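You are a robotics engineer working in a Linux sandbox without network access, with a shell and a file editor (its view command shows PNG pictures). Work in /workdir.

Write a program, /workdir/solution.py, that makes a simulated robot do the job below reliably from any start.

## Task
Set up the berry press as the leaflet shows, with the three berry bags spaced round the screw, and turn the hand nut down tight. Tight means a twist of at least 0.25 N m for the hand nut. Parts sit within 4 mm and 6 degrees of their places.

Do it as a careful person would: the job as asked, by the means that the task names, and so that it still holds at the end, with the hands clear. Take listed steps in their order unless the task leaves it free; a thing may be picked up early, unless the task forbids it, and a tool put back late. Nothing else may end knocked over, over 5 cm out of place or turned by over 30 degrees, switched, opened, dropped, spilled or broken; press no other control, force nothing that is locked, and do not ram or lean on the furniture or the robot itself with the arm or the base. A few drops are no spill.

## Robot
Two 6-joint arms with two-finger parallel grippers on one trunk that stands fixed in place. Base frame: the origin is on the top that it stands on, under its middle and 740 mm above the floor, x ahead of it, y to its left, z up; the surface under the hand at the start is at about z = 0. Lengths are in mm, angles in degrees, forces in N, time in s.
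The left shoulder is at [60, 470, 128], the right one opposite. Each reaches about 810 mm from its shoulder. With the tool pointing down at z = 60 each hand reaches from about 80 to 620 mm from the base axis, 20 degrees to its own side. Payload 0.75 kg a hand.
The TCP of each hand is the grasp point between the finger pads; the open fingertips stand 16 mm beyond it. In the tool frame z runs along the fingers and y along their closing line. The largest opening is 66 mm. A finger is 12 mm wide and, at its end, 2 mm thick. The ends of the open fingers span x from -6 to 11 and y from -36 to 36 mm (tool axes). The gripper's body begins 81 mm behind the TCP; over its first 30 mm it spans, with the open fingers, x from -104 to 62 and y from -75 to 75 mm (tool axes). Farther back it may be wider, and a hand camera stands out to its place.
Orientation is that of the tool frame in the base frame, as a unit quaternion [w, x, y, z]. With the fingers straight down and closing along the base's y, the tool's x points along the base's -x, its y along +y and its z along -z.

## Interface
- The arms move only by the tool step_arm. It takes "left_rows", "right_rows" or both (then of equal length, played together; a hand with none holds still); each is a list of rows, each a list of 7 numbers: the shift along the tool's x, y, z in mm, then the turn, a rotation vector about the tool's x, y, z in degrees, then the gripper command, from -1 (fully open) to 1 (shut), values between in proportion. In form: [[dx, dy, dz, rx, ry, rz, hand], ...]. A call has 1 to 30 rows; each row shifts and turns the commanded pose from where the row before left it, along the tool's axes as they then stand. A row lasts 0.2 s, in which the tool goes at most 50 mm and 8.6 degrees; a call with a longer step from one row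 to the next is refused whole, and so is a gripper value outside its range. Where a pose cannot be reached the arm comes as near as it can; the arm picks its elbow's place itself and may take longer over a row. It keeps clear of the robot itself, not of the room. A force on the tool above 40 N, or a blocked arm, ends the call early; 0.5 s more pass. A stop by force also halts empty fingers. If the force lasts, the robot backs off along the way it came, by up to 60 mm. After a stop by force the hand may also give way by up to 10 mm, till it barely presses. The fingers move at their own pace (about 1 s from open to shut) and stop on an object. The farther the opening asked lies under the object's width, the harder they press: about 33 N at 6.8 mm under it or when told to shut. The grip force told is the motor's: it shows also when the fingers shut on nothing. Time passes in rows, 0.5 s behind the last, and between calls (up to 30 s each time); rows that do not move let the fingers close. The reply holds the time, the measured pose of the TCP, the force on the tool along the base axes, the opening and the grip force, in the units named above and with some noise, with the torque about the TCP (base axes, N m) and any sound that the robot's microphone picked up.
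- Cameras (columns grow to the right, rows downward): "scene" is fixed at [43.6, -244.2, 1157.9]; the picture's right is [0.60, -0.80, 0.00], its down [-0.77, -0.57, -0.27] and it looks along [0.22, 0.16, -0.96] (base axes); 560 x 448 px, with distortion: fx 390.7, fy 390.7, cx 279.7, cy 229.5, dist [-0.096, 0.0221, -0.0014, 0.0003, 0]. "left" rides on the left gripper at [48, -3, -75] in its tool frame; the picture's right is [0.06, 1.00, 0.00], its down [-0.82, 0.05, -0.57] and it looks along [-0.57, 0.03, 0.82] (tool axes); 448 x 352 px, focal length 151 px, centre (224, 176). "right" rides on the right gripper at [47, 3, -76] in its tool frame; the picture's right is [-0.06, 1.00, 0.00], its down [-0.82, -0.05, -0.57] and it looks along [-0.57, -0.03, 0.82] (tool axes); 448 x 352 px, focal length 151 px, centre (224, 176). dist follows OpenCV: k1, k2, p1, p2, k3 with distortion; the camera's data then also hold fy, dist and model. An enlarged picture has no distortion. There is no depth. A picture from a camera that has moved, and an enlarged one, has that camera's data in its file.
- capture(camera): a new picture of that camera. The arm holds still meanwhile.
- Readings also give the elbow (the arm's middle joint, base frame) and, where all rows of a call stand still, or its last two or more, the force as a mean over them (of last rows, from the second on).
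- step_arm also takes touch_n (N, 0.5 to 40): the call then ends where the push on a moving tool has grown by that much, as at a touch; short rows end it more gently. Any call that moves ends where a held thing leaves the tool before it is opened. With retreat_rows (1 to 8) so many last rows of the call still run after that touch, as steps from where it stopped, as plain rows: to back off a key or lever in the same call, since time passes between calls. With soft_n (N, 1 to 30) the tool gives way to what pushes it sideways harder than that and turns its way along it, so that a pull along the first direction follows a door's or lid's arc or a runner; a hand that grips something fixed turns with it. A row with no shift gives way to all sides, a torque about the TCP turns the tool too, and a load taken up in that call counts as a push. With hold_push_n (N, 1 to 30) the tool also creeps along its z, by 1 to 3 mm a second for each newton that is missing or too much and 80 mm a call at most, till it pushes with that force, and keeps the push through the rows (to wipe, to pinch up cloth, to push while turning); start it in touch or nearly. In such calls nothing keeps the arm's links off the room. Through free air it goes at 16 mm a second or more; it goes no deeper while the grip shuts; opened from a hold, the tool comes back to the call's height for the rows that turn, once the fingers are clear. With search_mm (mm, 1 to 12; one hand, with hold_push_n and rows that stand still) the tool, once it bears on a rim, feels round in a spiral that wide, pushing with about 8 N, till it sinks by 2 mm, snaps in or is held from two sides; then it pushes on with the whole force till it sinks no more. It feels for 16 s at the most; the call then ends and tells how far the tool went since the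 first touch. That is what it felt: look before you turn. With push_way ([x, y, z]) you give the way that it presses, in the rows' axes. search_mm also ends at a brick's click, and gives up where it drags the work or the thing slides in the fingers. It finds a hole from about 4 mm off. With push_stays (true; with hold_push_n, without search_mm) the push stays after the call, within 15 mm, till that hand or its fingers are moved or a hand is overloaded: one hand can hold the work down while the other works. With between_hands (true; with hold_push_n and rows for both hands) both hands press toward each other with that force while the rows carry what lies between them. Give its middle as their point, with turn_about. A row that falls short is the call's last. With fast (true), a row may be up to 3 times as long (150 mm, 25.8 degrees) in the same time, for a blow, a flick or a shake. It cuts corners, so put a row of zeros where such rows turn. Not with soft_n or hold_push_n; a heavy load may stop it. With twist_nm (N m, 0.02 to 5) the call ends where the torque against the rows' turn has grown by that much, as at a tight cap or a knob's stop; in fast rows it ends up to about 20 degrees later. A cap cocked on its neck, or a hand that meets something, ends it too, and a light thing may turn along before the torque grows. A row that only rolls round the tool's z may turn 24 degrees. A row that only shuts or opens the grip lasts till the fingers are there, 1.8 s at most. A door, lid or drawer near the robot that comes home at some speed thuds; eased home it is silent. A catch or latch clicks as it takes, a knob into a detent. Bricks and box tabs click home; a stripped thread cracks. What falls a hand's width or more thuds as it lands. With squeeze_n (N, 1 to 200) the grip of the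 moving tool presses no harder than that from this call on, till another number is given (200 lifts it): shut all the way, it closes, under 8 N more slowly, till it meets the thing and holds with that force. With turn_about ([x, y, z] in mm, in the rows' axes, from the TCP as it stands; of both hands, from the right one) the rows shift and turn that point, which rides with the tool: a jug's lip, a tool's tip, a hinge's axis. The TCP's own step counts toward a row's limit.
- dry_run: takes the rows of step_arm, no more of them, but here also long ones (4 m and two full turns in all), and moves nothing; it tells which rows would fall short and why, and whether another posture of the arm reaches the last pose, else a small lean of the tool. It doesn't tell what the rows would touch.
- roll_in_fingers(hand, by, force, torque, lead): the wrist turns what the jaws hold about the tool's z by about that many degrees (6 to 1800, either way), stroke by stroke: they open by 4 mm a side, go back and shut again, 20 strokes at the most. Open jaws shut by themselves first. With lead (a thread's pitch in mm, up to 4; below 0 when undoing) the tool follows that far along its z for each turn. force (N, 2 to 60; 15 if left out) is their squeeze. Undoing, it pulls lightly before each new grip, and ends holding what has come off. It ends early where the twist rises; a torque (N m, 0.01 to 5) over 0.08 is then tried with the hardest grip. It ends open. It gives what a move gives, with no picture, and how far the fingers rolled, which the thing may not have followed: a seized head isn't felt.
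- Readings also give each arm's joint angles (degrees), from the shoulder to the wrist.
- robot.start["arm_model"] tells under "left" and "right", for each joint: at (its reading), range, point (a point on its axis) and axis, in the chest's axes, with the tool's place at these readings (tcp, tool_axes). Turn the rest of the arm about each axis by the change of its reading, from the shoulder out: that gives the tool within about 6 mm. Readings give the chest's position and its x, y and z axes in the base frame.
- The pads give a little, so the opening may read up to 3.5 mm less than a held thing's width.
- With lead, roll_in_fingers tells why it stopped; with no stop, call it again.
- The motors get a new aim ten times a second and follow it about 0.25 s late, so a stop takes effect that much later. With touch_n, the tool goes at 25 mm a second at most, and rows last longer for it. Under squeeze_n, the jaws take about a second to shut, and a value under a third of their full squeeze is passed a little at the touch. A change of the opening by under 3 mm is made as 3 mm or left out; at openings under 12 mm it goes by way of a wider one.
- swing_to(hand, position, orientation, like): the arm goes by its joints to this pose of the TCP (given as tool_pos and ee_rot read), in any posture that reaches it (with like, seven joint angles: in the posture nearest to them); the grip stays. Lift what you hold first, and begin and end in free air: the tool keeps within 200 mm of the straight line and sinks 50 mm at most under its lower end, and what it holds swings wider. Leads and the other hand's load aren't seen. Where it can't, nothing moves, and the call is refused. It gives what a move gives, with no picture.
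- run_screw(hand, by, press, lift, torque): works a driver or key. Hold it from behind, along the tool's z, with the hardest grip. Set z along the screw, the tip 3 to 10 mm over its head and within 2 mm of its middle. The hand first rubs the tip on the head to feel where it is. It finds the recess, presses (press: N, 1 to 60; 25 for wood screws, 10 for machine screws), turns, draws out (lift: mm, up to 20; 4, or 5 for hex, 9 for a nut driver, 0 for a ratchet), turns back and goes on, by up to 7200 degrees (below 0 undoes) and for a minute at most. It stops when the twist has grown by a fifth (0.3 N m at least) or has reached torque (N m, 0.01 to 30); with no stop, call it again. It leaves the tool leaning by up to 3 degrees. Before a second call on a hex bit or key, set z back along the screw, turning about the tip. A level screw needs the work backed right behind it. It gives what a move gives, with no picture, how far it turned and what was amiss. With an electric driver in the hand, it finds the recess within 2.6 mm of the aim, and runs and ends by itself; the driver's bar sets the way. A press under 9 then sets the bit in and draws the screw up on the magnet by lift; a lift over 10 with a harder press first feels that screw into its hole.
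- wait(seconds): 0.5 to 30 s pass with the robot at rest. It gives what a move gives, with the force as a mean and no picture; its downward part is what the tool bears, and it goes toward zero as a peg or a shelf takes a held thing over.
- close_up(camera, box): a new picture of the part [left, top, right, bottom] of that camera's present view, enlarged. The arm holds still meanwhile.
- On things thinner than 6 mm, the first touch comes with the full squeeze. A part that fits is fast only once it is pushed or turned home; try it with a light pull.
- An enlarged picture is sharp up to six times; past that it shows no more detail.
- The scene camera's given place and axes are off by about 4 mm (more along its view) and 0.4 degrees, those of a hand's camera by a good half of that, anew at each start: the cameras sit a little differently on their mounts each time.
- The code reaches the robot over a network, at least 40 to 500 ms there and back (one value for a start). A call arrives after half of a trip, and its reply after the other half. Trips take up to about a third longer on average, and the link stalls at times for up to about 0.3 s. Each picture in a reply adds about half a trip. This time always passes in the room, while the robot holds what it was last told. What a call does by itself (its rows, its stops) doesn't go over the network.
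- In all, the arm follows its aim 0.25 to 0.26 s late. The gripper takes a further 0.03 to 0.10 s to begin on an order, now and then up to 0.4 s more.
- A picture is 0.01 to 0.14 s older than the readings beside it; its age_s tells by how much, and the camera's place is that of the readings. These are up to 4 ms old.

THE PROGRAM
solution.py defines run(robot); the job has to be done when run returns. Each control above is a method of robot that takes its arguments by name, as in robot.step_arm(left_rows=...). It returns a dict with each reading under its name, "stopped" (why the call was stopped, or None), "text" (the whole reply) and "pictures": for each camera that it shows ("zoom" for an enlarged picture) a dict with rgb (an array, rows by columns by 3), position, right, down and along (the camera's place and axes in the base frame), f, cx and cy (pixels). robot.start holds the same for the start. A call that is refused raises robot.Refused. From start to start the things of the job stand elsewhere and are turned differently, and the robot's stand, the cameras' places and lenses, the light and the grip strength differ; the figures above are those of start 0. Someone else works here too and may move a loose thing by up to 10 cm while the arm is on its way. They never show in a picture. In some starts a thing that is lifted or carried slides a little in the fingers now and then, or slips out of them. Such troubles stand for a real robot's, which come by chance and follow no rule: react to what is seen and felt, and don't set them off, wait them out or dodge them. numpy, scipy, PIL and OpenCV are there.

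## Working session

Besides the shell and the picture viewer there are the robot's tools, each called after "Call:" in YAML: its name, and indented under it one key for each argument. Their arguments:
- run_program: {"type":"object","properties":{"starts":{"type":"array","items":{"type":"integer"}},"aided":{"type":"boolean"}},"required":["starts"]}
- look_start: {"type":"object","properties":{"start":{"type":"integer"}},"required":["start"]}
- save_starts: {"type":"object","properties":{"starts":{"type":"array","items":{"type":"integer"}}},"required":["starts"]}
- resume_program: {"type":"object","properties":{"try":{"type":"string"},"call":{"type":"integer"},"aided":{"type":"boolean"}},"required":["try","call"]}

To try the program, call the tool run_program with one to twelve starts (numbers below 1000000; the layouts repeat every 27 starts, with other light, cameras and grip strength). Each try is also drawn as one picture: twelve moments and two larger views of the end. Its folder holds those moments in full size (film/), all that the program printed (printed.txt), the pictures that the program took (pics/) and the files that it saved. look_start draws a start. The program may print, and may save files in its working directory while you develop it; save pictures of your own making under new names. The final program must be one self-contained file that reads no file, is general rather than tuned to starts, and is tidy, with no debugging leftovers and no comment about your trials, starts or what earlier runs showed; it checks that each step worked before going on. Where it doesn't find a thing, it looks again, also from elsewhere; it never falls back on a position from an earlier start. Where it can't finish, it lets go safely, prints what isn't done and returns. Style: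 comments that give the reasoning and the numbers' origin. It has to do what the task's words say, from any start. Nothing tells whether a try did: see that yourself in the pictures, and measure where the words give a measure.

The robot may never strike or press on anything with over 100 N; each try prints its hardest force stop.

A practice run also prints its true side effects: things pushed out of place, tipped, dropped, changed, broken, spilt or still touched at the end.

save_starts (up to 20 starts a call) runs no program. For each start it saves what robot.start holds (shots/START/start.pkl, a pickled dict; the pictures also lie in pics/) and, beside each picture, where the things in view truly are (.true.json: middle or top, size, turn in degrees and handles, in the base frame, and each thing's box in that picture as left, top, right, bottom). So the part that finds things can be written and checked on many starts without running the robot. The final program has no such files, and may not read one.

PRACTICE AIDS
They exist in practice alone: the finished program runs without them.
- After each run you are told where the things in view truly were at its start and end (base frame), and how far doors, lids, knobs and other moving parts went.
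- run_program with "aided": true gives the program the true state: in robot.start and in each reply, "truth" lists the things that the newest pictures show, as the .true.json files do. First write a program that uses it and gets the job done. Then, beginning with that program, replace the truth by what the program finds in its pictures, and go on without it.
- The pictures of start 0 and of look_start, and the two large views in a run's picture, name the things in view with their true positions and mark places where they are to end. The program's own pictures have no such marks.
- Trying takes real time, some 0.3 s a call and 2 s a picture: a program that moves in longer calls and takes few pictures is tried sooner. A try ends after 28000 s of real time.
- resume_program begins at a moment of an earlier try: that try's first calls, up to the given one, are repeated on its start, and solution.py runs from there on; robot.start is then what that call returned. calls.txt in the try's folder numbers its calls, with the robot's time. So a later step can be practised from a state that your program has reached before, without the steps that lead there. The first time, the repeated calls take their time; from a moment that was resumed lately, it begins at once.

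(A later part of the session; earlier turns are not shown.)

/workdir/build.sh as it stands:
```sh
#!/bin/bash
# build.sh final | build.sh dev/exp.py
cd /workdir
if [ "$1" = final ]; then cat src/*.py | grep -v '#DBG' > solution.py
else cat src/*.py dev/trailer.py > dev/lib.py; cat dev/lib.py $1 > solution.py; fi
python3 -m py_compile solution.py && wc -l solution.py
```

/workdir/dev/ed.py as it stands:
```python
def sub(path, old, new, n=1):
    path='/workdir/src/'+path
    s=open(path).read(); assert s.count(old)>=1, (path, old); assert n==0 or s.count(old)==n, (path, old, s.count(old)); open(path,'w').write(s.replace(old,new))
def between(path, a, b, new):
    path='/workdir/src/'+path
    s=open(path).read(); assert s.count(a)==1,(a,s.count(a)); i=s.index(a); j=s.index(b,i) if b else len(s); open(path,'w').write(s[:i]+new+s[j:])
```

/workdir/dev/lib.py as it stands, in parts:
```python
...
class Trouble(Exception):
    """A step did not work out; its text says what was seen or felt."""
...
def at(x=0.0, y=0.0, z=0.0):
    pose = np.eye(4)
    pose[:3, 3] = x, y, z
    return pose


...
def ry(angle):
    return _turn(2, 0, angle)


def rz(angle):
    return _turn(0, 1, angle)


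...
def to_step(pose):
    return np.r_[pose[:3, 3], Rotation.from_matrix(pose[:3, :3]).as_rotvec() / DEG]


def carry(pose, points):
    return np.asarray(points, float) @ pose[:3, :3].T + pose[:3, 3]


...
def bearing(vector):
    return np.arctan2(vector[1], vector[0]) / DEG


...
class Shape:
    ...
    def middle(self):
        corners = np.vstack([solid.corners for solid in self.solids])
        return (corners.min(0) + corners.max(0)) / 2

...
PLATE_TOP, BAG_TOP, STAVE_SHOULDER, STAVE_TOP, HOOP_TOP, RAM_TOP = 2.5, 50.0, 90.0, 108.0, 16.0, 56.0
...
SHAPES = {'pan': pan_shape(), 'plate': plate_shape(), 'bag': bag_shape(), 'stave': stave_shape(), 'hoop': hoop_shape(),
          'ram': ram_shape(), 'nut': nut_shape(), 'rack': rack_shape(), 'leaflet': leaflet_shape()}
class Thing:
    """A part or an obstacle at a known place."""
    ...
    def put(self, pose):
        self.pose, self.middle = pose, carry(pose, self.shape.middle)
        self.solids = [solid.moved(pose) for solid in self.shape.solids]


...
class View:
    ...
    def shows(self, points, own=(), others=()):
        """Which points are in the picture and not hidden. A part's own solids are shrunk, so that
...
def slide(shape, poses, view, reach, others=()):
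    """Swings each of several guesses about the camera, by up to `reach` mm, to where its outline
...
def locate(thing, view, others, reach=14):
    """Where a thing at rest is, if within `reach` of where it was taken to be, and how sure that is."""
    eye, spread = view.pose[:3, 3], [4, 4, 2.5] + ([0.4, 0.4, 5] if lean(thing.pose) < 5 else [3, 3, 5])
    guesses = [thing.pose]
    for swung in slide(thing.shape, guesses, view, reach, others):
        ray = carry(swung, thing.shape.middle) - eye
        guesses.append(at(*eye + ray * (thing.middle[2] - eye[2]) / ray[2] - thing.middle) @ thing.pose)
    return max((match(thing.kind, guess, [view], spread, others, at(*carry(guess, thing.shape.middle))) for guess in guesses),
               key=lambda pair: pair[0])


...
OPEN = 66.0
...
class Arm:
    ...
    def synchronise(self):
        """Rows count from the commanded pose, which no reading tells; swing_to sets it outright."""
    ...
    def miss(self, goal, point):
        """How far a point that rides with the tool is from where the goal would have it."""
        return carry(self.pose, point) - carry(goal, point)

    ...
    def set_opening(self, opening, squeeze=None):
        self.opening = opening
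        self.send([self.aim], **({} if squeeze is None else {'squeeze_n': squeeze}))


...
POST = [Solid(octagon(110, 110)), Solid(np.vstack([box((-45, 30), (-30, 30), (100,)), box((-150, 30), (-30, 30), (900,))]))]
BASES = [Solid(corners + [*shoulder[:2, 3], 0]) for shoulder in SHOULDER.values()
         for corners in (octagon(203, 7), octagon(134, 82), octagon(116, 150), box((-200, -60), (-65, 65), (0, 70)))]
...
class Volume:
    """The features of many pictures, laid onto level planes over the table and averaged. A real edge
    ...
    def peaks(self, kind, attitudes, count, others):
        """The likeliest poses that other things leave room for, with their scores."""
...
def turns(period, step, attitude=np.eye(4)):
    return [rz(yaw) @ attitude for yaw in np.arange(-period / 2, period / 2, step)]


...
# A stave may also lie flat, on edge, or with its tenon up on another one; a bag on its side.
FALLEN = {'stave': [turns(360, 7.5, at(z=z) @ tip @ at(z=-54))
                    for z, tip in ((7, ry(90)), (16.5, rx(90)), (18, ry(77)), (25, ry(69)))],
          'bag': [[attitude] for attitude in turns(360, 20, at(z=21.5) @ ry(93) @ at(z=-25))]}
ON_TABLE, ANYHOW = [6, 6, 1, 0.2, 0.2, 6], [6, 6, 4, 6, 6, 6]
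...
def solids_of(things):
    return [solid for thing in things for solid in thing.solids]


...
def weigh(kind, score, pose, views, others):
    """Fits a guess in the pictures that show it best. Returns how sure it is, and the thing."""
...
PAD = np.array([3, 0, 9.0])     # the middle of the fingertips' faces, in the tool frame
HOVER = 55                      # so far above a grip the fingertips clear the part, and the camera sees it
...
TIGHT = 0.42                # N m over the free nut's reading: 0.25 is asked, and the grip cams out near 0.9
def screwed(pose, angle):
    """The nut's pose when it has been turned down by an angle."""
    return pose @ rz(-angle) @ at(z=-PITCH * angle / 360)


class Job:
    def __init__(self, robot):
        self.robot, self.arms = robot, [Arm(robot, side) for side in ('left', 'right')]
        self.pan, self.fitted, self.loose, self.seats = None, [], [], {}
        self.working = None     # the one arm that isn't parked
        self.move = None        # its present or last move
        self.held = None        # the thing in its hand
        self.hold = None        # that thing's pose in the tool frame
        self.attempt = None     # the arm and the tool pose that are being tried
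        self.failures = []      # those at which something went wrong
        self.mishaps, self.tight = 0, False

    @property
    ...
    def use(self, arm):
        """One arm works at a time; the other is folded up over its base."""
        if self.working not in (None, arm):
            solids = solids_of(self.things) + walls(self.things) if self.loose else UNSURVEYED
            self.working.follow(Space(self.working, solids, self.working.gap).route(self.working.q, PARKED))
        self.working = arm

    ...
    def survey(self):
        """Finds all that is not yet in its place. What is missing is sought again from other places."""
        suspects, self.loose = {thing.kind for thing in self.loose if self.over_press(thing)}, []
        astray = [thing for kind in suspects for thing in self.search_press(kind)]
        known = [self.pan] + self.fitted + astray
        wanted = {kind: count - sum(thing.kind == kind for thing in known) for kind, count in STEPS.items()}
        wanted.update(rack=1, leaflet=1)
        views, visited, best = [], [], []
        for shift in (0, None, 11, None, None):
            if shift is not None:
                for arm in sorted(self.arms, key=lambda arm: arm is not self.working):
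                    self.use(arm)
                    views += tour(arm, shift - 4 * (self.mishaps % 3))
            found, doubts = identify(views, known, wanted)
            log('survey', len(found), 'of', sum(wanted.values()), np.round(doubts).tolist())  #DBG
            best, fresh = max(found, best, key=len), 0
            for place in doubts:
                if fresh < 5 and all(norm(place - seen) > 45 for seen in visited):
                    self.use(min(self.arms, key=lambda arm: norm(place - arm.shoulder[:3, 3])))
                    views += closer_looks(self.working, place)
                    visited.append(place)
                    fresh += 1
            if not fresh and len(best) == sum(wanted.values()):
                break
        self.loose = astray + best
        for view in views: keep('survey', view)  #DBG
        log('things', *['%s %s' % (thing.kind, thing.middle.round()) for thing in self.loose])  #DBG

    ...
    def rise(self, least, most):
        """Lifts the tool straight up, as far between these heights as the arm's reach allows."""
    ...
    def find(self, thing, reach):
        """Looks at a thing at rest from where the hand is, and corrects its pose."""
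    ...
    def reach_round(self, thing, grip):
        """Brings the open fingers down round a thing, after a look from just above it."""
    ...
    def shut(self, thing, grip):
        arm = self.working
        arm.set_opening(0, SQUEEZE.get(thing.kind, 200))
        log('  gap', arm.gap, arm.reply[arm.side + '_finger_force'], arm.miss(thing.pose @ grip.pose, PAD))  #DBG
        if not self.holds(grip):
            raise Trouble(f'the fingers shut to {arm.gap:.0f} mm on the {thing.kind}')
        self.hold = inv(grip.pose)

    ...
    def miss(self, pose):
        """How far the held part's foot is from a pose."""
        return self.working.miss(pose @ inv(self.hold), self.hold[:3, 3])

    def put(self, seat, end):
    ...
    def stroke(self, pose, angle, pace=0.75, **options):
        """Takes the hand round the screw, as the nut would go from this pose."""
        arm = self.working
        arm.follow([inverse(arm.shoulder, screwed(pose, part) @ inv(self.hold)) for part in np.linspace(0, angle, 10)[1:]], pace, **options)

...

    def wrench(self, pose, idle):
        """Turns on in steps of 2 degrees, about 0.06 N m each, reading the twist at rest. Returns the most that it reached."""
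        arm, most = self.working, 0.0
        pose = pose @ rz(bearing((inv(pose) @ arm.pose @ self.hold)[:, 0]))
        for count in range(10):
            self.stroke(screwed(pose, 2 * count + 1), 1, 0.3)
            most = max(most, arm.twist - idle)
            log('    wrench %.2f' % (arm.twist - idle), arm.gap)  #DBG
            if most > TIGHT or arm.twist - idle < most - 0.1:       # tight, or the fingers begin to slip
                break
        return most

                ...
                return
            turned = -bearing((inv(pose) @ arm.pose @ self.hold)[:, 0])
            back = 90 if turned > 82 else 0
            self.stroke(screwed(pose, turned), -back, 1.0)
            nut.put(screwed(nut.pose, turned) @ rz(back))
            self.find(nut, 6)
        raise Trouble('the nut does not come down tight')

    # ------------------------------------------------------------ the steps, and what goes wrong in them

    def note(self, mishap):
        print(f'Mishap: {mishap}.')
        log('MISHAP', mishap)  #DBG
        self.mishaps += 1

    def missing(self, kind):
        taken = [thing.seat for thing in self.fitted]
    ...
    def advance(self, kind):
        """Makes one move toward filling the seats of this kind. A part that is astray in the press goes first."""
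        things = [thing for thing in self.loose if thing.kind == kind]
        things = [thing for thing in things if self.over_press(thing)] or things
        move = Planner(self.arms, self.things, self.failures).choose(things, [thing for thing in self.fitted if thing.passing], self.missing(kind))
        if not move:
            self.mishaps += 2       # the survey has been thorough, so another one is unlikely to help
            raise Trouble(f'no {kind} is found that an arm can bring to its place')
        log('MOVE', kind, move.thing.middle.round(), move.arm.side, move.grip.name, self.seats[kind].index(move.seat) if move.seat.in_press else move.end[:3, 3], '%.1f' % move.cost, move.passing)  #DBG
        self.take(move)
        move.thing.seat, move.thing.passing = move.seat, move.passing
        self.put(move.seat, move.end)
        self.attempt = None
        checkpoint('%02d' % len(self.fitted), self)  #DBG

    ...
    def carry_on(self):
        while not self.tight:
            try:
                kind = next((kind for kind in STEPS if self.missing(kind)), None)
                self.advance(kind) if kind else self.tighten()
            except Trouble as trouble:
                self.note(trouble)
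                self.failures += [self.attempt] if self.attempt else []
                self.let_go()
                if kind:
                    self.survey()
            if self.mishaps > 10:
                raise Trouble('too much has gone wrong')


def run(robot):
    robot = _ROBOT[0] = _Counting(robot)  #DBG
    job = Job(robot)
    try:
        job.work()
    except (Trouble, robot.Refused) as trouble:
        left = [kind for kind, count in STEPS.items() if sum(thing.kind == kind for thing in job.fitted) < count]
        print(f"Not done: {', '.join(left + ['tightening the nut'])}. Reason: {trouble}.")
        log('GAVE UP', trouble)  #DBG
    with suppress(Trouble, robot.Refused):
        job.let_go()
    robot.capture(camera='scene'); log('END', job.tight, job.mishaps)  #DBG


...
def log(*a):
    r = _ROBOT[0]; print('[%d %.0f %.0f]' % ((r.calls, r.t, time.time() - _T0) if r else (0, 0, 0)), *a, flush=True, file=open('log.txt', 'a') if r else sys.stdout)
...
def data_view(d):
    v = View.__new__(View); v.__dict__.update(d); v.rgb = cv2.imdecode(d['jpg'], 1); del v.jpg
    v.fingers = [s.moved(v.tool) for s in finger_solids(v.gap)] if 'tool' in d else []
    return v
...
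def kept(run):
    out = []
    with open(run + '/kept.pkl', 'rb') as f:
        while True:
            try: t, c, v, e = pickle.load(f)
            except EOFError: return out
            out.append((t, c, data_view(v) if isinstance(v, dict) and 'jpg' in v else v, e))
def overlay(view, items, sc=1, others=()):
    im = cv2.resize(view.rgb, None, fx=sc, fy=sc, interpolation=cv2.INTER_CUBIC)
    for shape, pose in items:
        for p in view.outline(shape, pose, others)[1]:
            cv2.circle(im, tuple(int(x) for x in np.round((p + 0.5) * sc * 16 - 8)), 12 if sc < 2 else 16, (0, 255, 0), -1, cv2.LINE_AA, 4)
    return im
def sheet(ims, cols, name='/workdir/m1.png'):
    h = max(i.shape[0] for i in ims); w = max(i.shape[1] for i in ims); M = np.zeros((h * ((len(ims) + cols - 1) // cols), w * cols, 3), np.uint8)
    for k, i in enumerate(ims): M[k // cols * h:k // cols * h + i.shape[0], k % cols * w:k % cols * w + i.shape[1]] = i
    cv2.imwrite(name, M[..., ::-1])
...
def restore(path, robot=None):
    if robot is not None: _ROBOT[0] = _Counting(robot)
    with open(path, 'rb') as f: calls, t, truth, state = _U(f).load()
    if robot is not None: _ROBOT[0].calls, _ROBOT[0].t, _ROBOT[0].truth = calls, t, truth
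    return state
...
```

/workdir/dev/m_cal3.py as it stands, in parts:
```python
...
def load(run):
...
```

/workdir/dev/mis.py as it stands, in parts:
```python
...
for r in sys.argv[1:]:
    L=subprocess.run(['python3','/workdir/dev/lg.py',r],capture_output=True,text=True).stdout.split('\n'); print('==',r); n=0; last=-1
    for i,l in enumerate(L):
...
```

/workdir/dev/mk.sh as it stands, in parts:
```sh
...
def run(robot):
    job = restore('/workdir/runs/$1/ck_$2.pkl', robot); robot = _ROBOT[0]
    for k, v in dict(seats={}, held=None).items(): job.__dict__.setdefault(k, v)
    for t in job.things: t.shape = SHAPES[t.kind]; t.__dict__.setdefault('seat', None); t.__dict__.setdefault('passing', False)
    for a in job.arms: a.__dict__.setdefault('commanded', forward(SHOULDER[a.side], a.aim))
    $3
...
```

```bash
cd /workdir; python3 - <<'EOF'
import sys; sys.path.insert(0,'/workdir/dev')
from ed import *
sub('g_survey.py',"@ ry(93) @","@ ry(95) @")
s=open('/workdir/src/i_job.py').read()
a=s.index("    def wrench(self"); b=s.index("    # ------------------------------------------------------------ the steps, and")
s=s[:a]+'''    def centre_nut(self):
        """Takes the nut as seen onto the screw's axis. Returns how far into the hand's stroke its wings stand."""
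        nut, end = self.move.thing, self.move.end
        angle = -bearing((inv(end) @ nut.pose)[:, 0])
        nut.put(at(z=nut.pose[2, 3] - end[2, 3]) @ end @ rz(-angle))
        return angle

    def reach_round_nut(self):
        """Comes from free air to the pair of wings that leaves the longest stroke. A stop leaves the
        commanded pose up to 12 mm from the reading, so it is set anew first."""
        nut, angle = self.move.thing, self.centre_nut()
        nut.put(nut.pose @ rz(90 * round((angle - 35) / 90)))
        self.working.synchronise()
        self.reach_round(nut, self.move.grip)

    def run_down(self):
        """Quarter turns by the wings' tips, till the twist rises. A look before each one gives their
        place and the nut's progress."""
        arm, nut, grip = self.working, self.move.thing, self.move.grip
        for _ in range(40):     # 13 mm of thread take 26 strokes
            angle = max(90 - self.centre_nut(), 10)
            pose = at(z=2) @ nut.pose       # the hand sags by about 2 mm in a stroke
            if norm(arm.miss(pose @ grip.pose, PAD)) > 6:
                raise Trouble("the hand has strayed from the nut's wings")
            self.shut(nut, grip)
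            try:
                self.stroke(pose, angle, twist_nm=0.3)
            except Trouble:
                log('  stop', arm.reply['stopped'], arm.twist)  #DBG
                nut.put(screwed(nut.pose, -bearing((inv(pose) @ arm.pose @ self.hold)[:, 0])))
                return
            self.free_twists.append(arm.twist)
            arm.set_opening(OPEN)
            self.stroke(screwed(pose, angle), -90, 1.0)
            nut.put(screwed(nut.pose, angle) @ rz(90))
            self.find(nut, 6)
        raise Trouble('the nut does not come down')

    def wrench(self):
        """Turns on in steps of 2.5 degrees, about 0.08 N m each, reading the twist at rest. Returns the most that it reached."""
        arm, nut, most = self.working, self.move.thing, 0.0
        self.centre_nut()
        self.shut(nut, self.move.grip)
        for count in range(12):
            self.stroke(screwed(at(z=1) @ nut.pose, 2.5 * count + 1.5), 1, 0.3)
            twist = arm.twist - np.median(self.free_twists)
            log('    wrench %.2f' % twist, arm.gap)  #DBG
            most = max(most, twist)
            if most > TIGHT or twist + 0.1 < most > 0.75 * TIGHT:       # tight, or the fingers begin to slip
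                break
        return most

    def tighten(self):
        """The joints' friction alone can stop a stroke, so the twist is then built up slowly from a new grip."""
        arm, nut, ram = self.move.arm, self.move.thing, self.fitted[-2]
        self.use(arm)
        self.reach_round_nut()
        self.run_down()
        arm.set_opening(OPEN)
        self.rise(HOVER, HOVER)
        self.reach_round_nut()
        log('  nut above ram %.1f' % (nut.pose[2, 3] - ram.pose[2, 3] - RAM_TOP))  #DBG
        if nut.pose[2, 3] > ram.pose[2, 3] + RAM_TOP + 4:
            raise Trouble('a stroke was stopped with the nut still above the ram')
        if self.wrench() < 0.75 * TIGHT:
            raise Trouble('a stroke was stopped, but the nut is not tight yet')
        self.tight = True

'''+s[b:]
open('/workdir/src/i_job.py','w').write(s)
sub('i_job.py',"""        self.mishaps, self.tight = 0, False
""","""        self.free_twists = [0.12]       # N m that the joints' friction shows while the nut runs freely
        self.stalled = 0        # moves and searches since the job last got further
        self.tight = False
""")
sub('i_job.py',"shift - 4 * (self.mishaps % 3)","shift - 4 * (self.stalled % 3)")
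sub('i_job.py',"""        log('MISHAP', mishap)  #DBG
        self.mishaps += 1
""","""        log('MISHAP', mishap)  #DBG
""")
sub('i_job.py',"self.mishaps += 2 ","self.stalled += 2 ")
sub('i_job.py',"""        while not self.tight:
            try:""","""        furthest = 0
        while not self.tight:
            self.stalled = 0 if len(self.fitted) > furthest else self.stalled + 1
            furthest = max(furthest, len(self.fitted))
            if self.stalled > 12:
                raise Trouble('too many tries have brought nothing')
            try:""")
sub('i_job.py',"""            if self.mishaps > 10:
                raise Trouble('too much has gone wrong')
""","")
sub('i_job.py',"job.tight, job.mishaps)","job.tight)")
sub('c_vision.py',"""    for swung in slide(thing.shape, guesses, view, reach, others):
        ray = carry(swung, thing.shape.middle) - eye
        guesses.append(at(*eye + ray * (thing.middle[2] - eye[2]) / ray[2] - thing.middle) @ thing.pose)
""","""    yaws = range(-45, 45, 9) if thing.kind == 'nut' else [0]     # slipping fingers leave the nut at any angle
    for swung in slide(thing.shape, [thing.pose @ rz(yaw) for yaw in yaws], view, reach, others)[:1]:
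        ray, yaw = carry(swung, thing.shape.middle) - eye, np.clip(bearing((inv(thing.pose) @ swung)[:, 0]), yaws[0], yaws[-1])
        guesses.append(at(*eye + ray * (thing.middle[2] - eye[2]) / ray[2] - thing.middle) @ thing.pose @ rz(yaw))
""")
EOF
sed -i 's/dict(seats={}, held=None)/dict(seats={}, held=None, stalled=0, free_twists=[0.12])/' dev/mk.sh
./build.sh dev/x_none.py; cd dev; cat > t_n.py <<'EOF'
from lib import *
for run,lo in (('047_start5',690),('047_start13',1440)):
    job=restore('../runs/%s/ck_17.pkl'%run)
    for t,c,v,e in kept('../runs/'+run):
        if t=='find' and c>lo:
            th=Thing('nut',e[1]); t0=time.time(); s,p=locate(th,v,solids_of([job.pan]+job.fitted[:-1]),14); print(c,'%.2f'%s,to_step(inv(e[1])@p),'%.1f'%(time.time()-t0))
EOF
python3 t_n.py; python3 mis.py 047_start13 047_start10 047_start5 | cut -c1-190 | head -120
```

```text
1913 solution.py
692 0.91 [-0.01  0.    0.02  0.02 -0.03  0.01] 0.2
697 0.89 [-0.    0.01  0.    0.01  0.   -0.01] 0.2
703 0.84 [ 0.69  0.13 -0.61 -0.15 -0.17 29.35] 0.2
710 0.80 [ 0.1   0.1  -0.27 -0.02  0.1  28.83] 0.2
719 0.81 [-0.04  0.04 -0.14 -0.01  0.15 35.3 ] 0.2
728 0.79 [ 0.27  0.14 -0.51 -0.03 -0.04 39.53] 0.2
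737 0.85 [  0.23  -0.02  -0.54  -0.08   0.08 -43.07] 0.2
743 0.79 [  0.02  -0.06  -0.22  -0.17   0.05 -43.51] 0.2
752 0.83 [  0.27   0.04  -0.54  -0.05   0.02 -42.8 ] 0.2
758 0.84 [  0.14  -0.03  -0.33  -0.13   0.05 -45.9 ] 0.2
767 0.81 [  0.22  -0.08  -0.47  -0.13   0.01 -45.98] 0.2
773 0.83 [  0.2   -0.03  -0.5   -0.11   0.03 -43.05] 0.2
1444 0.87 [-0.06 -0.   -0.   -0.01  0.18 -0.02] 0.2
1450 0.85 [-0.04 -0.01  0.02 -0.01  0.06 -0.06] 0.2
1456 0.78 [ 0.18  0.19 -0.3  -0.04 -0.25 39.68] 0.2
1463 0.81 [  0.04   0.01  -0.17   0.02  -0.03 -48.24] 0.2
1472 0.81 [  0.01   0.14  -0.05   0.12  -0.12 -45.84] 0.2
1481 0.82 [ -0.1    0.06   0.02   0.11   0.07 -45.05] 0.2
== 047_start13
[297 530 534] MOVE stave [418. 543. 55.] left ([0, 0, 79], 90, 0) 0 3.2 False | found 0.94 [0.95 0.09 0.88 0.07 -0.2 -0.69] T[1 3 -2] 1x [0.1 0.5 0.8] | gap 13.1 24.3 [-0.01 -0.37 -0.87]
[303 542 544] MISHAP the left arm was stopped: stopped in row 6 (left hand): the held thing left the tool; the commanded pose is now the measured one | found stave 0.14 0.82 [339.49 565.5 16
[533 919 965] MOVE stave [481. 414. 54.] left ([0, 0, 79], 90, 0) 2 0.8 False | found 0.91 [0.37 -0.73 1.64 0.04 -0.15 0.48] T[1 4 -2] 1x [0.7 -0.2 1.4] | gap 13.1 23.8 [0.48 -0.36 -0.3]
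[539 932 978] MISHAP the left arm was stopped: stopped in row 6 (left hand): the held thing left the tool; the commanded pose is now the measured one | found stave 0.12 0.78 [477.76 335.31 7
[648 1072 1157] MOVE stave [245. 498. 56.] left ([0, 0, 79], 90, 0) 2 0.8 False | found 0.92 [0.65 -0.7 -0.01 0.03 -0.07 0.13] T[1 3 -2] 2x [-0.3 0.3 0.2] | gap 13.1 23.9 [-0.97 0.62 -0.33]
[655 1112 1187] MISHAP the left arm was stopped: stopped in row 5 (left hand): the held thing left the tool; the commanded pose is now the measured one | found stave 0.13 0.85 [249.89 561.25
[1127 1950 2209] MOVE hoop [187. -240. 8.] right ([23.0, -70.0, 12.0], -162, 20) 0 17.8 False | found 0.88 [0.89 0.5 0.12 -0.14 0.26 0.09] T[4 3 0] 2x [-1.3 0.3 1.4] | gap 2.9 24.1 [-1.07 -0
[1150 1997 2262] MISHAP the hoop stays 5 mm above its place
== 047_start10
[614 988 1046] MOVE hoop [240. -449. 7.] right ([23.0, -70.0, 12.0], -162, 0) 0 11.2 False | found 0.26 [-8.68 -8.47 0.87 0. 0.05 0.52] T[20 -44 0]
[617 996 1053] MISHAP the hoop is not seen where it should be
== 047_start5
[230 411 366] MOVE bag [160. 89. 25.] right ([0, 0, 31], 0, 20) 1 2.2 False | found 0.80 [-2.05 0.27 0.07 0.1 0.06 0.03] T[5 1 0] 1x [-0.9 0.5 -1.5] | gap 41.9 3.6 [-0.91 -0.03 -3.75] | in h
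[250 454 404] MISHAP the bag is off its place and will be set anew | CHECKPOINT 03 250
[534 1010 996] MOVE nut [124. -109. 11.] left ([0, 0, 17], 0, 21) 0 4.2 False | found 0.88 [-0.58 -0.73 1.04 0.03 0.15 0.12] 1x [0.1 -0.1 -1.0] | gap 57.4 33.0 [0.95 -1.3 -0.95] | in hand 0.
[704 1440 1929] MISHAP the fingers shut to 0 mm on the nut | found 0.59 [-0.22 -0.32 -0.53 -0.19 0.03 0.49] 1x [-1.0 -0.9 -0.7] | gap 41.9 32.3 [-3.56 2.4 -1.53]
[713 1459 1951] MISHAP the fingers shut to 42 mm on the nut | found 0.52 [0.2 -2.15 -0.22 -0.09 -0.03 -0.31] 1x [-0.2 0.1 -1.9] | gap 41.2 33.0 [-1.48 1.04 -2.33]
[722 1478 1972] MISHAP the fingers shut to 41 mm on the nut | found 0.55 [0.05 -2.29 0.56 -0.05 0.04 -0.39] 1x [-0.0 -1.2 -1.6] | gap 33.8 33.1 [1.33 -1.8 -0.02]
[731 1497 1994] MISHAP the fingers shut to 34 mm on the nut | found 0.48 [0.19 -2.3 -0.05 0.02 0.02 -2.04]
```

```bash
cd /workdir; awk '/CHECKPOINT 04/{f=1} /CHECKPOINT 15/{f=0} f' runs/047_start13/log.txt | grep -vE "miss \[|pan 0|CHECKPOINT|entry|gap " | sed -E 's/ +/ /g' | cut -c1-170
```

```text
[237 420 420] MOVE stave [ 38. 311. 7.] left ([-4.0, 0.0, 72.0], 0, 60) 7 13.4 False
[239 426 426] found 0.92 [-2.73 -0.51 0.08 -0.02 0.77 -0.91] T[ 4 1 -2] tilt 90/91
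[246 442 441] in hand 0.88 [-0.5 -0.61 2.33 -0.07 -2. 0.47] T[ 3 3 -1] tilt 3/2
[248 444 444] in hand 0.91 [-0.04 0.02 0.06 -0.02 -0.05 0.01] T[ 3 2 -1]
[257 462 464] seated [ 0.81 0.49 -0.16]
[260 465 469] found 0.90 [-0.5 0.5 0.22 0.06 0.04 -0.34] T[ 3 2 -1]
[260 465 469] MOVE stave [303. 478. 56.] left ([0, 0, 79], 90, 10) 3 4.9 False
[262 470 473] found 0.93 [ 0.95 -0.51 0.44 0.08 -0.1 0.22] T[ 2 3 -2]
[268 483 484] in hand 0.93 [-0.08 -0.6 1.12 -0.28 0.24 -0.05] T[ 5 3 -2]
[270 486 488] in hand 0.94 [ 0.01 -0.01 0.12 -0.03 0.06 0.16] T[ 4 3 -3]
[275 494 496] seated [-0.36 -0.37 0.9 ]
[278 497 500] found 0.94 [ 0.14 -0.77 2.29 0.04 0.02 0.09] T[ 5 3 -3]
[278 497 500] MOVE stave [376. 231. 56.] left ([0, 0, 79], 90, 20) 4 3.2 False
[280 501 503] found 0.91 [ 0.57 -0.36 0.07 0.08 0.02 0.87] T[ 4 3 -2]
[286 514 514] in hand 0.89 [ 0.05 -0.6 4.38 -0.14 0.21 0.07] T[ 4 2 -1]
[288 517 517] in hand 0.87 [ 0.01 -0.02 -0.03 0.04 0.03 -0.02] T[ 3 2 -1]
[294 527 529] seated [0.23 1.07 0.6 ]
[297 530 534] found 0.94 [ 0.67 -1.13 2.28 -0.1 0. -0.16] T[ 3 1 -3]
[297 530 534] MOVE stave [418. 543. 55.] left ([0, 0, 79], 90, 0) 0 3.2 False
[299 535 539] found 0.94 [ 0.95 0.09 0.88 0.07 -0.2 -0.69] T[ 1 3 -2]
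[303 542 544] MISHAP the left arm was stopped: stopped in row 6 (left hand): the held thing left the tool; the commanded pose is now the measured one
[405 645 669] found stave 0.14 0.82 [339.49 565.5 16.6 ] lean 90
[405 645 669] survey 12 of 12 [[339.0, 565.0, 17.0]]
[412 687 719] found stave 0.14 0.82 [339.24 565.37 15.71] lean 90
[412 687 719] survey 12 of 12 [[339.0, 565.0, 16.0]]
[412 687 719] things leaflet [629. 314. 128.] rack [368. 367. 12.] ram [555. -16. 29.] hoop [ 187. -240. 7.] nut [125. 19. 13.] stave [283. 261. 56.] stave [488. 171. 55.
[412 687 720] MOVE stave [339. 565. 16.] left ([0, 0, 79], 90, 75) 8 13.0 False
[414 716 739] found 0.91 [ 0.54 -1.48 -0.74 -0.31 0.14 -1.85] T[1 1 0] tilt 90/90
[422 733 756] in hand 0.79 [-1.03 -0.41 0.41 -0.3 -1.84 0.05] T[ 4 3 -4] tilt 2/2
[424 735 758] in hand 0.84 [ 3.36 -0.02 1.46 -0.05 0.3 -0.07] T[ 3 3 -1]
[432 747 772] in hand 0.89 [ 0.35 -0.05 -0.57 -0.14 -0.27 0. ] T[ 4 3 -1]
[439 760 785] in hand 0.89 [ 0.18 0.02 -0.19 -0.06 -0.03 -0.19] T[ 5 3 -1]
[449 782 808] seated [-0.29 -1. -0.7 ]
[452 785 811] found 0.92 [ 0.29 -1.3 0.12 0.15 -0.08 -0.4 ] T[ 4 3 -1]
[452 785 812] MOVE stave [244. 316. 56.] left ([0, 0, 79], 90, 0) 0 3.2 False
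[454 789 815] found 0.92 [ 0.94 -0.24 0.51 0.1 -0.2 0.58] T[ 3 3 -2]
[460 801 827] in hand 0.91 [ 0.14 -0.59 1.15 -0.18 0.39 0.06] T[ 3 1 -2]
[462 803 829] in hand 0.94 [ 0.16 -0.01 -0.23 0.06 -0.01 -0.05] T[ 4 1 -2]
[467 811 839] seated [ 0.65 -0.06 0.79]
[470 814 842] found 0.93 [-0.52 -0.05 2.15 0.13 -0.03 0.03] T[ 3 2 -3]
[470 814 842] MOVE stave [488. 171. 55.] left ([0, 0, 79], 90, 0) 6 1.4 False
[472 818 846] found 0.93 [ 0.28 0.26 0.72 0.15 -0.05 -0.47] T[ 4 3 -2]
[478 828 855] in hand 0.92 [-0.03 -0.63 0.75 -0.45 0.11 -0.12] T[ 4 3 -2]
[480 830 858] in hand 0.91 [ 0.21 0. -0.2 -0.04 0.44 0.08] T[ 4 2 -2]
[487 840 871] in hand 0.91 [ 0.02 0.03 -0.1 0.05 -0.07 0.11] T[ 4 3 -2]
[491 848 881] seated [-0.01 0.7 1.31]
[494 851 886] found 0.90 [ 0.13 -0.11 2.67 0.07 -0.01 -0.05] T[ 4 2 -3]
[494 851 886] MOVE stave [474. 495. 55.] left ([0, 0, 79], 90, 0) 9 0.7 False
[496 856 890] found 0.94 [ 1.06 -0.82 1.04 0.03 -0.22 0.6 ] T[ 1 4 -2]
[503 872 906] in hand 0.92 [ 0.45 -0.62 0.88 -0.5 -0.06 0.13] T[ 3 2 -2]
[505 874 908] in hand 0.92 [ 0.1 -0.01 -0.13 0.03 -0.05 -0.15] T[ 3 1 -1]
[510 882 918] seated [ 1.82 -0.43 1.58]
[513 885 925] found 0.88 [-0.43 -0.04 2.28 0.1 -0.08 -0.01] T[ 3 2 -2]
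[513 885 925] MOVE stave [283. 261. 56.] left ([0, 0, 79], 90, 0) 5 0.8 False
[515 888 927] found 0.95 [ 0.61 -0.51 0.36 0.05 -0.16 0.18] T[ 3 2 -2]
[521 900 941] in hand 0.91 [ 0.72 -0.65 3.01 0.03 1.22 0.09] T[ 4 2 -2] tilt 2/2
[523 903 944] in hand 0.90 [-0.06 -0.01 0.01 0.07 0.08 0.16] T[ 4 2 -2]
[530 916 960] seated [0.07 0.1 0.75]
[533 919 965] found 0.92 [-0.1 -0.04 2.29 0.14 0.01 0.12] T[ 3 3 -3]
[533 919 965] MOVE stave [481. 414. 54.] left ([0, 0, 79], 90, 0) 2 0.8 False
[535 925 971] found 0.91 [ 0.37 -0.73 1.64 0.04 -0.15 0.48] T[ 1 4 -2]
[539 932 978] MISHAP the left arm was stopped: stopped in row 6 (left hand): the held thing left the tool; the commanded pose is now the measured one
[641 1036 1105] found stave 0.12 0.78 [477.76 335.31 7.69] lean 91
[641 1036 1105] survey 7 of 7 [[478.0, 335.0, 8.0]]
[648 1072 1157] found stave 0.12 0.83 [478.13 335.08 6.67] lean 90
[648 1072 1157] survey 7 of 7 [[478.0, 335.0, 7.0]]
[648 1072 1157] things leaflet [629. 314. 128.] rack [368. 367. 12.] ram [556. -16. 28.] hoop [ 187. -240. 8.] nut [125. 19. 12.] stave [245. 498. 56.] stave [478. 335. 7
[648 1072 1157] MOVE stave [245. 498. 56.] left ([0, 0, 79], 90, 0) 2 0.8 False
[650 1103 1180] found 0.92 [ 0.65 -0.7 -0.01 0.03 -0.07 0.13] T[ 1 3 -2]
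[655 1112 1187] MISHAP the left arm was stopped: stopped in row 5 (left hand): the held thing left the tool; the commanded pose is now the measured one
[757 1216 1315] found stave 0.13 0.85 [249.89 561.25 18.43] lean 91
[757 1216 1318] survey 6 of 7 [[250.0, 561.0, 18.0], [135.0, 127.0, 10.0], [483.0, 353.0, 20.0], [166.0, -55.0, 25.0], [143.0, -68.0, 14.0], [142.0, -106.0, 14.0], [374.0
[789 1309 1425] found stave 0.12 0.82 [250.34 561.75 15.71] lean 90
[789 1309 1428] survey 6 of 7 [[250.0, 562.0, 16.0], [249.0, 543.0, 16.0], [484.0, 353.0, 18.0], [205.0, 522.0, 26.0], [134.0, 115.0, 5.0], [191.0, 565.0, 20.0], [374.0, 
[908 1488 1626] found stave 0.12 0.84 [250.39 561.79 15.62] lean 90
[908 1488 1629] survey 6 of 7 [[250.0, 562.0, 16.0], [477.0, 335.0, 8.0], [483.0, 353.0, 19.0], [134.0, 107.0, 17.0], [692.0, -535.0, 17.0]]
[913 1528 1696] found stave 0.12 0.84 [250.39 561.79 15.62] lean 90
[913 1528 1698] survey 6 of 7 [[250.0, 562.0, 16.0], [477.0, 335.0, 8.0], [477.0, 339.0, 22.0], [483.0, 353.0, 19.0], [134.0, 107.0, 17.0]]
[913 1528 1741] found stave 0.12 0.84 [250.39 561.79 15.62] lean 90
[913 1528 1744] survey 6 of 7 [[250.0, 562.0, 16.0], [477.0, 335.0, 8.0], [477.0, 339.0, 22.0], [483.0, 353.0, 19.0], [134.0, 107.0, 17.0]]
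[913 1528 1745] things leaflet [628. 313. 129.] rack [368. 367. 12.] ram [554. -16. 29.] hoop [ 187. -240. 7.] nut [125. 19. 11.] stave [250. 562. 16.]
[913 1528 1746] MOVE stave [250. 562. 16.] left ([0, 0, 79], 90, 90) [250. -30. 0.] 12.7 True
[916 1567 1778] found 0.83 [ 0.47 -2.25 -1.28 -0.05 -0.06 -0.25] T[ 0 3 -1] tilt 90/90
[923 1584 1796] in hand 0.85 [-0.58 -0.53 2.95 -0.16 0.24 0.23] T[ 4 2 -2]
[925 1585 1798] in hand 0.85 [ 0.17 0.02 -0.26 -0.02 0.62 0.05] T[ 5 2 -1]
[930 1596 1810] seated [ 0.04 0.69 -0.32]
[933 1599 1813] found 0.84 [-0.25 -0.53 -0.32 0.02 0.02 0.04] T[ 4 2 -1]
[933 1599 1813] MOVE stave [250. -29. 55.] left ([0, 0, 79], 90, 0) 2 0.6 False
[935 1605 1819] found 0.90 [ 0.03 -0.35 1.37 0.08 -0.12 -0.05] T[ 4 2 -2]
[944 1624 1837] in hand 0.91 [ 0.04 -0.61 0.52 -0.25 -0.16 0.11] T[ 4 3 -2]
[946 1627 1840] in hand 0.93 [ 0.2 0.01 -0.39 -0.11 -0.1 0.03] T[ 4 3 -2]
[955 1644 1860] seated [0.74 0.1 1.92]
[958 1647 1864] found 0.92 [ 0.07 -0.59 2.57 0.06 0.02 -0.13] T[ 3 3 -3]
[958 1647 1864] MISHAP no stave is found that an arm can bring to its place
[1060 1755 2006] survey 5 of 6 [[483.0, 353.0, 20.0], [135.0, 133.0, 10.0], [143.0, -76.0, 17.0], [142.0, -109.0, 15.0], [166.0, -52.0, 25.0], [166.0, -39.0, 18.0], [166.
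[1087 1844 2109] found stave 0.11 0.77 [478.22 335.45 6.36] lean 91
[1087 1844 2109] survey 6 of 6 [[478.0, 335.0, 6.0]]
[1087 1844 2109] things leaflet [629. 314. 128.] rack [368. 367. 12.] ram [554. -15. 30.] hoop [ 187. -240. 8.] nut [124. 19. 12.] stave [478. 335. 6.]
[1087 1844 2110] MOVE stave [478. 335. 6.] left ([-4.0, 0.0, 72.0], 0, 90) [220. 0. 0.] 19.9 True
[1090 1879 2136] found 0.84 [-1.19 0.44 0.2 0.39 -0.39 -0.86] T[ 2 4 -1] tilt 90/90
[1097 1897 2156] in hand 0.84 [ 0.29 -0.57 1.83 0.08 -4.3 0.26] T[ 4 2 -1] tilt 4/4
[1099 1899 2158] in hand 0.84 [-0.04 0. -0.07 0.08 -0.04 0.02] T[ 5 2 -1]
[1103 1908 2167] seated [ 0.4 -0.11 -0.72]
[1106 1911 2170] found 0.91 [-0.47 -0.02 -0.15 -0.05 -0.15 -2.5 ] T[ 4 2 -1]
[1106 1911 2170] MOVE stave [220. 0. 55.] left ([0, 0, 79], 90, 0) 1 0.7 False
[1108 1918 2175] found 0.92 [-0.19 -1.17 1.31 -0.03 -0.2 2.59] T[ 3 1 -2]
[1114 1930 2186] in hand 0.95 [ 0.87 -0.62 0.7 -0.51 -0.09 0.15] T[ 4 1 -1]
[1116 1932 2188] in hand 0.92 [-0. -0.06 0. 0.11 -0.06 -0.03] T[ 4 2 -2]
[1124 1947 2205] seated [-0.21 -0.29 0.98]
[1127 1950 2209] found 0.91 [ 0.32 0.1 2.07 0.13 -0.12 0. ] T[ 5 2 -3]
[1127 1950 2209] MOVE hoop [ 187. -240. 8.] right ([23.0, -70.0, 12.0], -162, 20) 0 17.8 False
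[1130 1958 2216] found 0.88 [ 0.89 0.5 0.12 -0.14 0.26 0.09] T[4 3 0]
[1137 1972 2231] in hand 0.83 [ 1.56 -0.85 -2.23 -2.49 -2.95 0.12] T[5 1 1] tilt 2/5
[1139 1975 2234] in hand 0.87 [ 0.12 -0.21 0.8 0.19 0.23 -0.03] T[5 0 1] tilt 3/1
[1150 1997 2262] seated [-1.36 -0.4 4.94]
[1150 1997 2262] MISHAP the hoop stays 5 mm above its place
[1256 2114 2389] survey 5 of 5 []
[1256 2114 2389] things leaflet [628. 314. 128.] rack [368. 367. 12.] ram [554. -15. 29.] hoop [ 125. -211. 8.] nut [125. 19. 12.]
[1256 2114 2389] MOVE hoop [ 125. -211. 8.] right ([60.0, 44.0, 12.0], 126, 20) 0 18.0 False
[1258 2128 2400] found 0.83 [ 0.64 -0.77 0.4 -0.05 0.1 -0.2 ] T[ 5 2 -1]
[1264 2140 2415] in hand 0.85 [ 0.3 -1.18 1.09 1.81 -0.13 1.35] T[3 1 0] tilt 1/2
[1266 2143 2419] in hand 0.91 [-0.68 -0.17 0.14 -0.12 0.18 -0.47] T[3 2 1]
[1272 2154 2435] seated [ 1.11 -0.84 -0.44]
[1275 2157 2442] found 0.84 [ 0.55 -0.25 -0. -0.22 -0.07 0.46] T[4 2 0]
```

```bash
cd /workdir/dev; cat > t_s3.py <<'EOF'
from lib import *
import lib
run='047_start13'
job=restore('../runs/%s/ck_12.pkl'%run)
V=[]
with open('../runs/%s/kept.pkl'%run,'rb') as f:
    while True:
        t,c,v,e=pickle.load(f)
        if t=='survey' and c==913: V.append(data_view(v))
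        if c>913: break
print(len(V))
known=[Thing(t.kind,t.pose) for t in job.things if t.kind!='stave' or t in job.fitted]
for VV in (V[:72],V):
  vol=Volume(VV,solids_of(t for t in known if t.kind!='leaflet')+POST+BASES); ims=[]
  for g,att in enumerate(FALLEN['stave']):
    for k,(sc,p) in enumerate(vol.peaks('stave',att,6,known)):
        m=carry(p,[0,0,54])
        if norm(m[:2]-[478,335])<40:
            s,t=weigh('stave',sc,p,VV,known); s2,t2=weigh('stave',sc,at(*m)@rz(180)@at(*-m)@p,VV,known)
            print(len(VV),g,k,'%.3f'%sc,m,'%.0f'%bearing(p[:,2]),'%.2f %.2f'%(s,s2),t.middle)
            if g==0: best=t
near=sorted((v for v in V if v.shows(best.middle[None])[0]),key=lambda v:norm(v.pose[:3,3]-best.middle))[:6]
sheet([overlay(v,[(SHAPES['stave'],best.pose)],1,solids_of(known)) for v in near],3)
EOF
python3 t_s3.py
```

```text
170
72 2 0 0.105 [484. 352.  18.] 75 0.44 0.34 [482.75 352.95  19.95]
170 0 5 0.119 [476. 336.   7.] -98 0.55 0.43 [476.67 335.4    7.54]
170 2 0 0.104 [484. 352.  18.] 75 0.41 0.42 [482.82 352.71  19.08]
170 3 0 0.074 [484. 352.  25.] 75 0.34 0.30 [483.03 351.8   24.65]
170 3 4 0.070 [476. 340.  25.] -105 0.44 0.29 [477.32 338.85  22.26]
```

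View /workdir/m1.png

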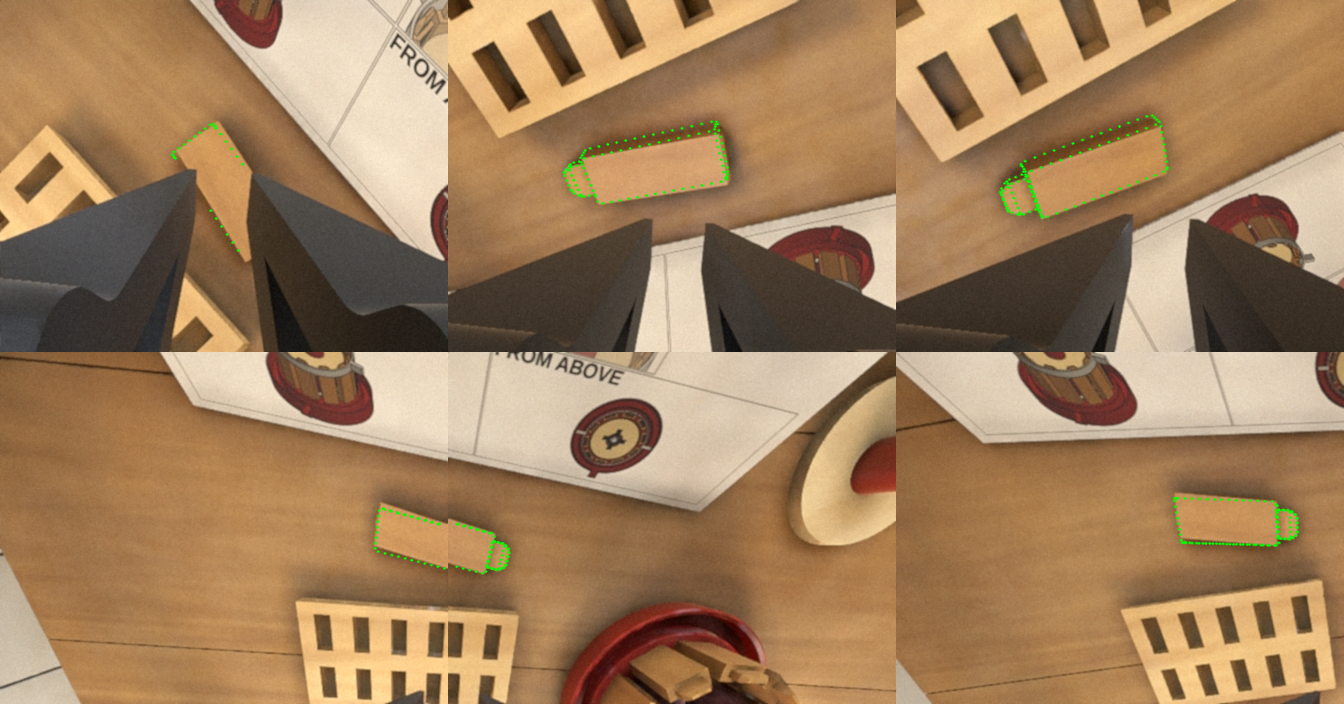

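```bash
cd /workdir; python3 - <<'EOF'
import sys; sys.path.insert(0,'/workdir/dev')
from ed import *
sub('g_survey.py',"[turns(360, 7.5, at(z=z) @ tip @ at(z=-54))","[turns(360, 4, at(z=z) @ tip @ at(z=-54))")
EOF
./build.sh dev/x_none.py; cd dev; cat > t_s4.py <<'EOF'
from lib import *
import lib
run='047_start13'
job=restore('../runs/%s/ck_12.pkl'%run)
VS={}
with open('../runs/%s/kept.pkl'%run,'rb') as f:
    while True:
        t,c,v,e=pickle.load(f)
        if t=='survey' and c in (648,913,1087): VS.setdefault(c,[]).append(v)
        if c>1087: break
known=[Thing(t.kind,t.pose) for t in job.things if t.kind!='stave' or t in job.fitted]
for c in VS:
  VV=[data_view(v) for v in VS[c][:72]]
  vol=Volume(VV,solids_of(t for t in known if t.kind!='leaflet')+POST+BASES); ims=[]
  for g,att in enumerate(FALLEN['stave'][:2]):
    t0=time.time(); P=vol.peaks('stave',att,6,known); print(c,g,'%.1fs'%(time.time()-t0),end=' ')
    for k,(sc,p) in enumerate(P):
        m=carry(p,[0,0,54]); s,t=weigh('stave',sc,p,VV,known)
        print('| %.3f %.2f %s%.0f'%(sc,s,m[:2].round().astype(int),bearing(p[:,2])),end='')
    print()
EOF
python3 t_s4.py
```

```text
1913 solution.py
648 0 0.7s | 0.162 0.80 [478 336]-100| 0.126 0.66 [482 352]76| 0.122 0.42 [ 374 -516]-92| 0.119 0.27 [ 394 -536]-180| 0.119 0.42 [ 342 -516]-92| 0.109 0.26 [ 324 -536]-4
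648 1 0.7s | 0.090 0.44 [ 218 -558]178| 0.086 0.23 [ 748 -468]14| 0.085 0.38 [ 260 -558]178| 0.084 0.27 [ 748 -448]-10| 0.084 0.31 [ 352 -516]-94| 0.084 0.37 [ 734 -516]-90
913 0 0.7s | 0.155 0.79 [478 336]-100| 0.136 0.32 [ 394 -536]-180| 0.126 0.44 [ 376 -516]-88| 0.125 0.38 [134 114]-88| 0.123 0.42 [206 550]0| 0.122 0.42 [134 126]-88
913 1 0.7s | 0.185 0.83 [250 560]86| 0.151 0.70 [250 544]-94| 0.111 0.57 [248 524]-94| 0.109 0.45 [208 574]-2| 0.108 0.41 [142 -66]-90| 0.107 0.34 [210 588]6
1087 0 0.7s | 0.162 0.79 [478 336]-100| 0.131 0.29 [ 394 -536]-180| 0.123 0.39 [ 342 -516]-92| 0.122 0.40 [ 376 -516]-88| 0.118 0.34 [164 -48]-96| 0.118 0.33 [114 -88]0
1087 1 0.7s | 0.106 0.39 [ 142 -110]-90| 0.104 0.40 [142 -76]-90| 0.102 0.33 [142 -60]-90| 0.097 0.27 [ 114 -140]-6| 0.097 0.27 [114 -82]2| 0.093 0.41 [ 144 -142]-86
```

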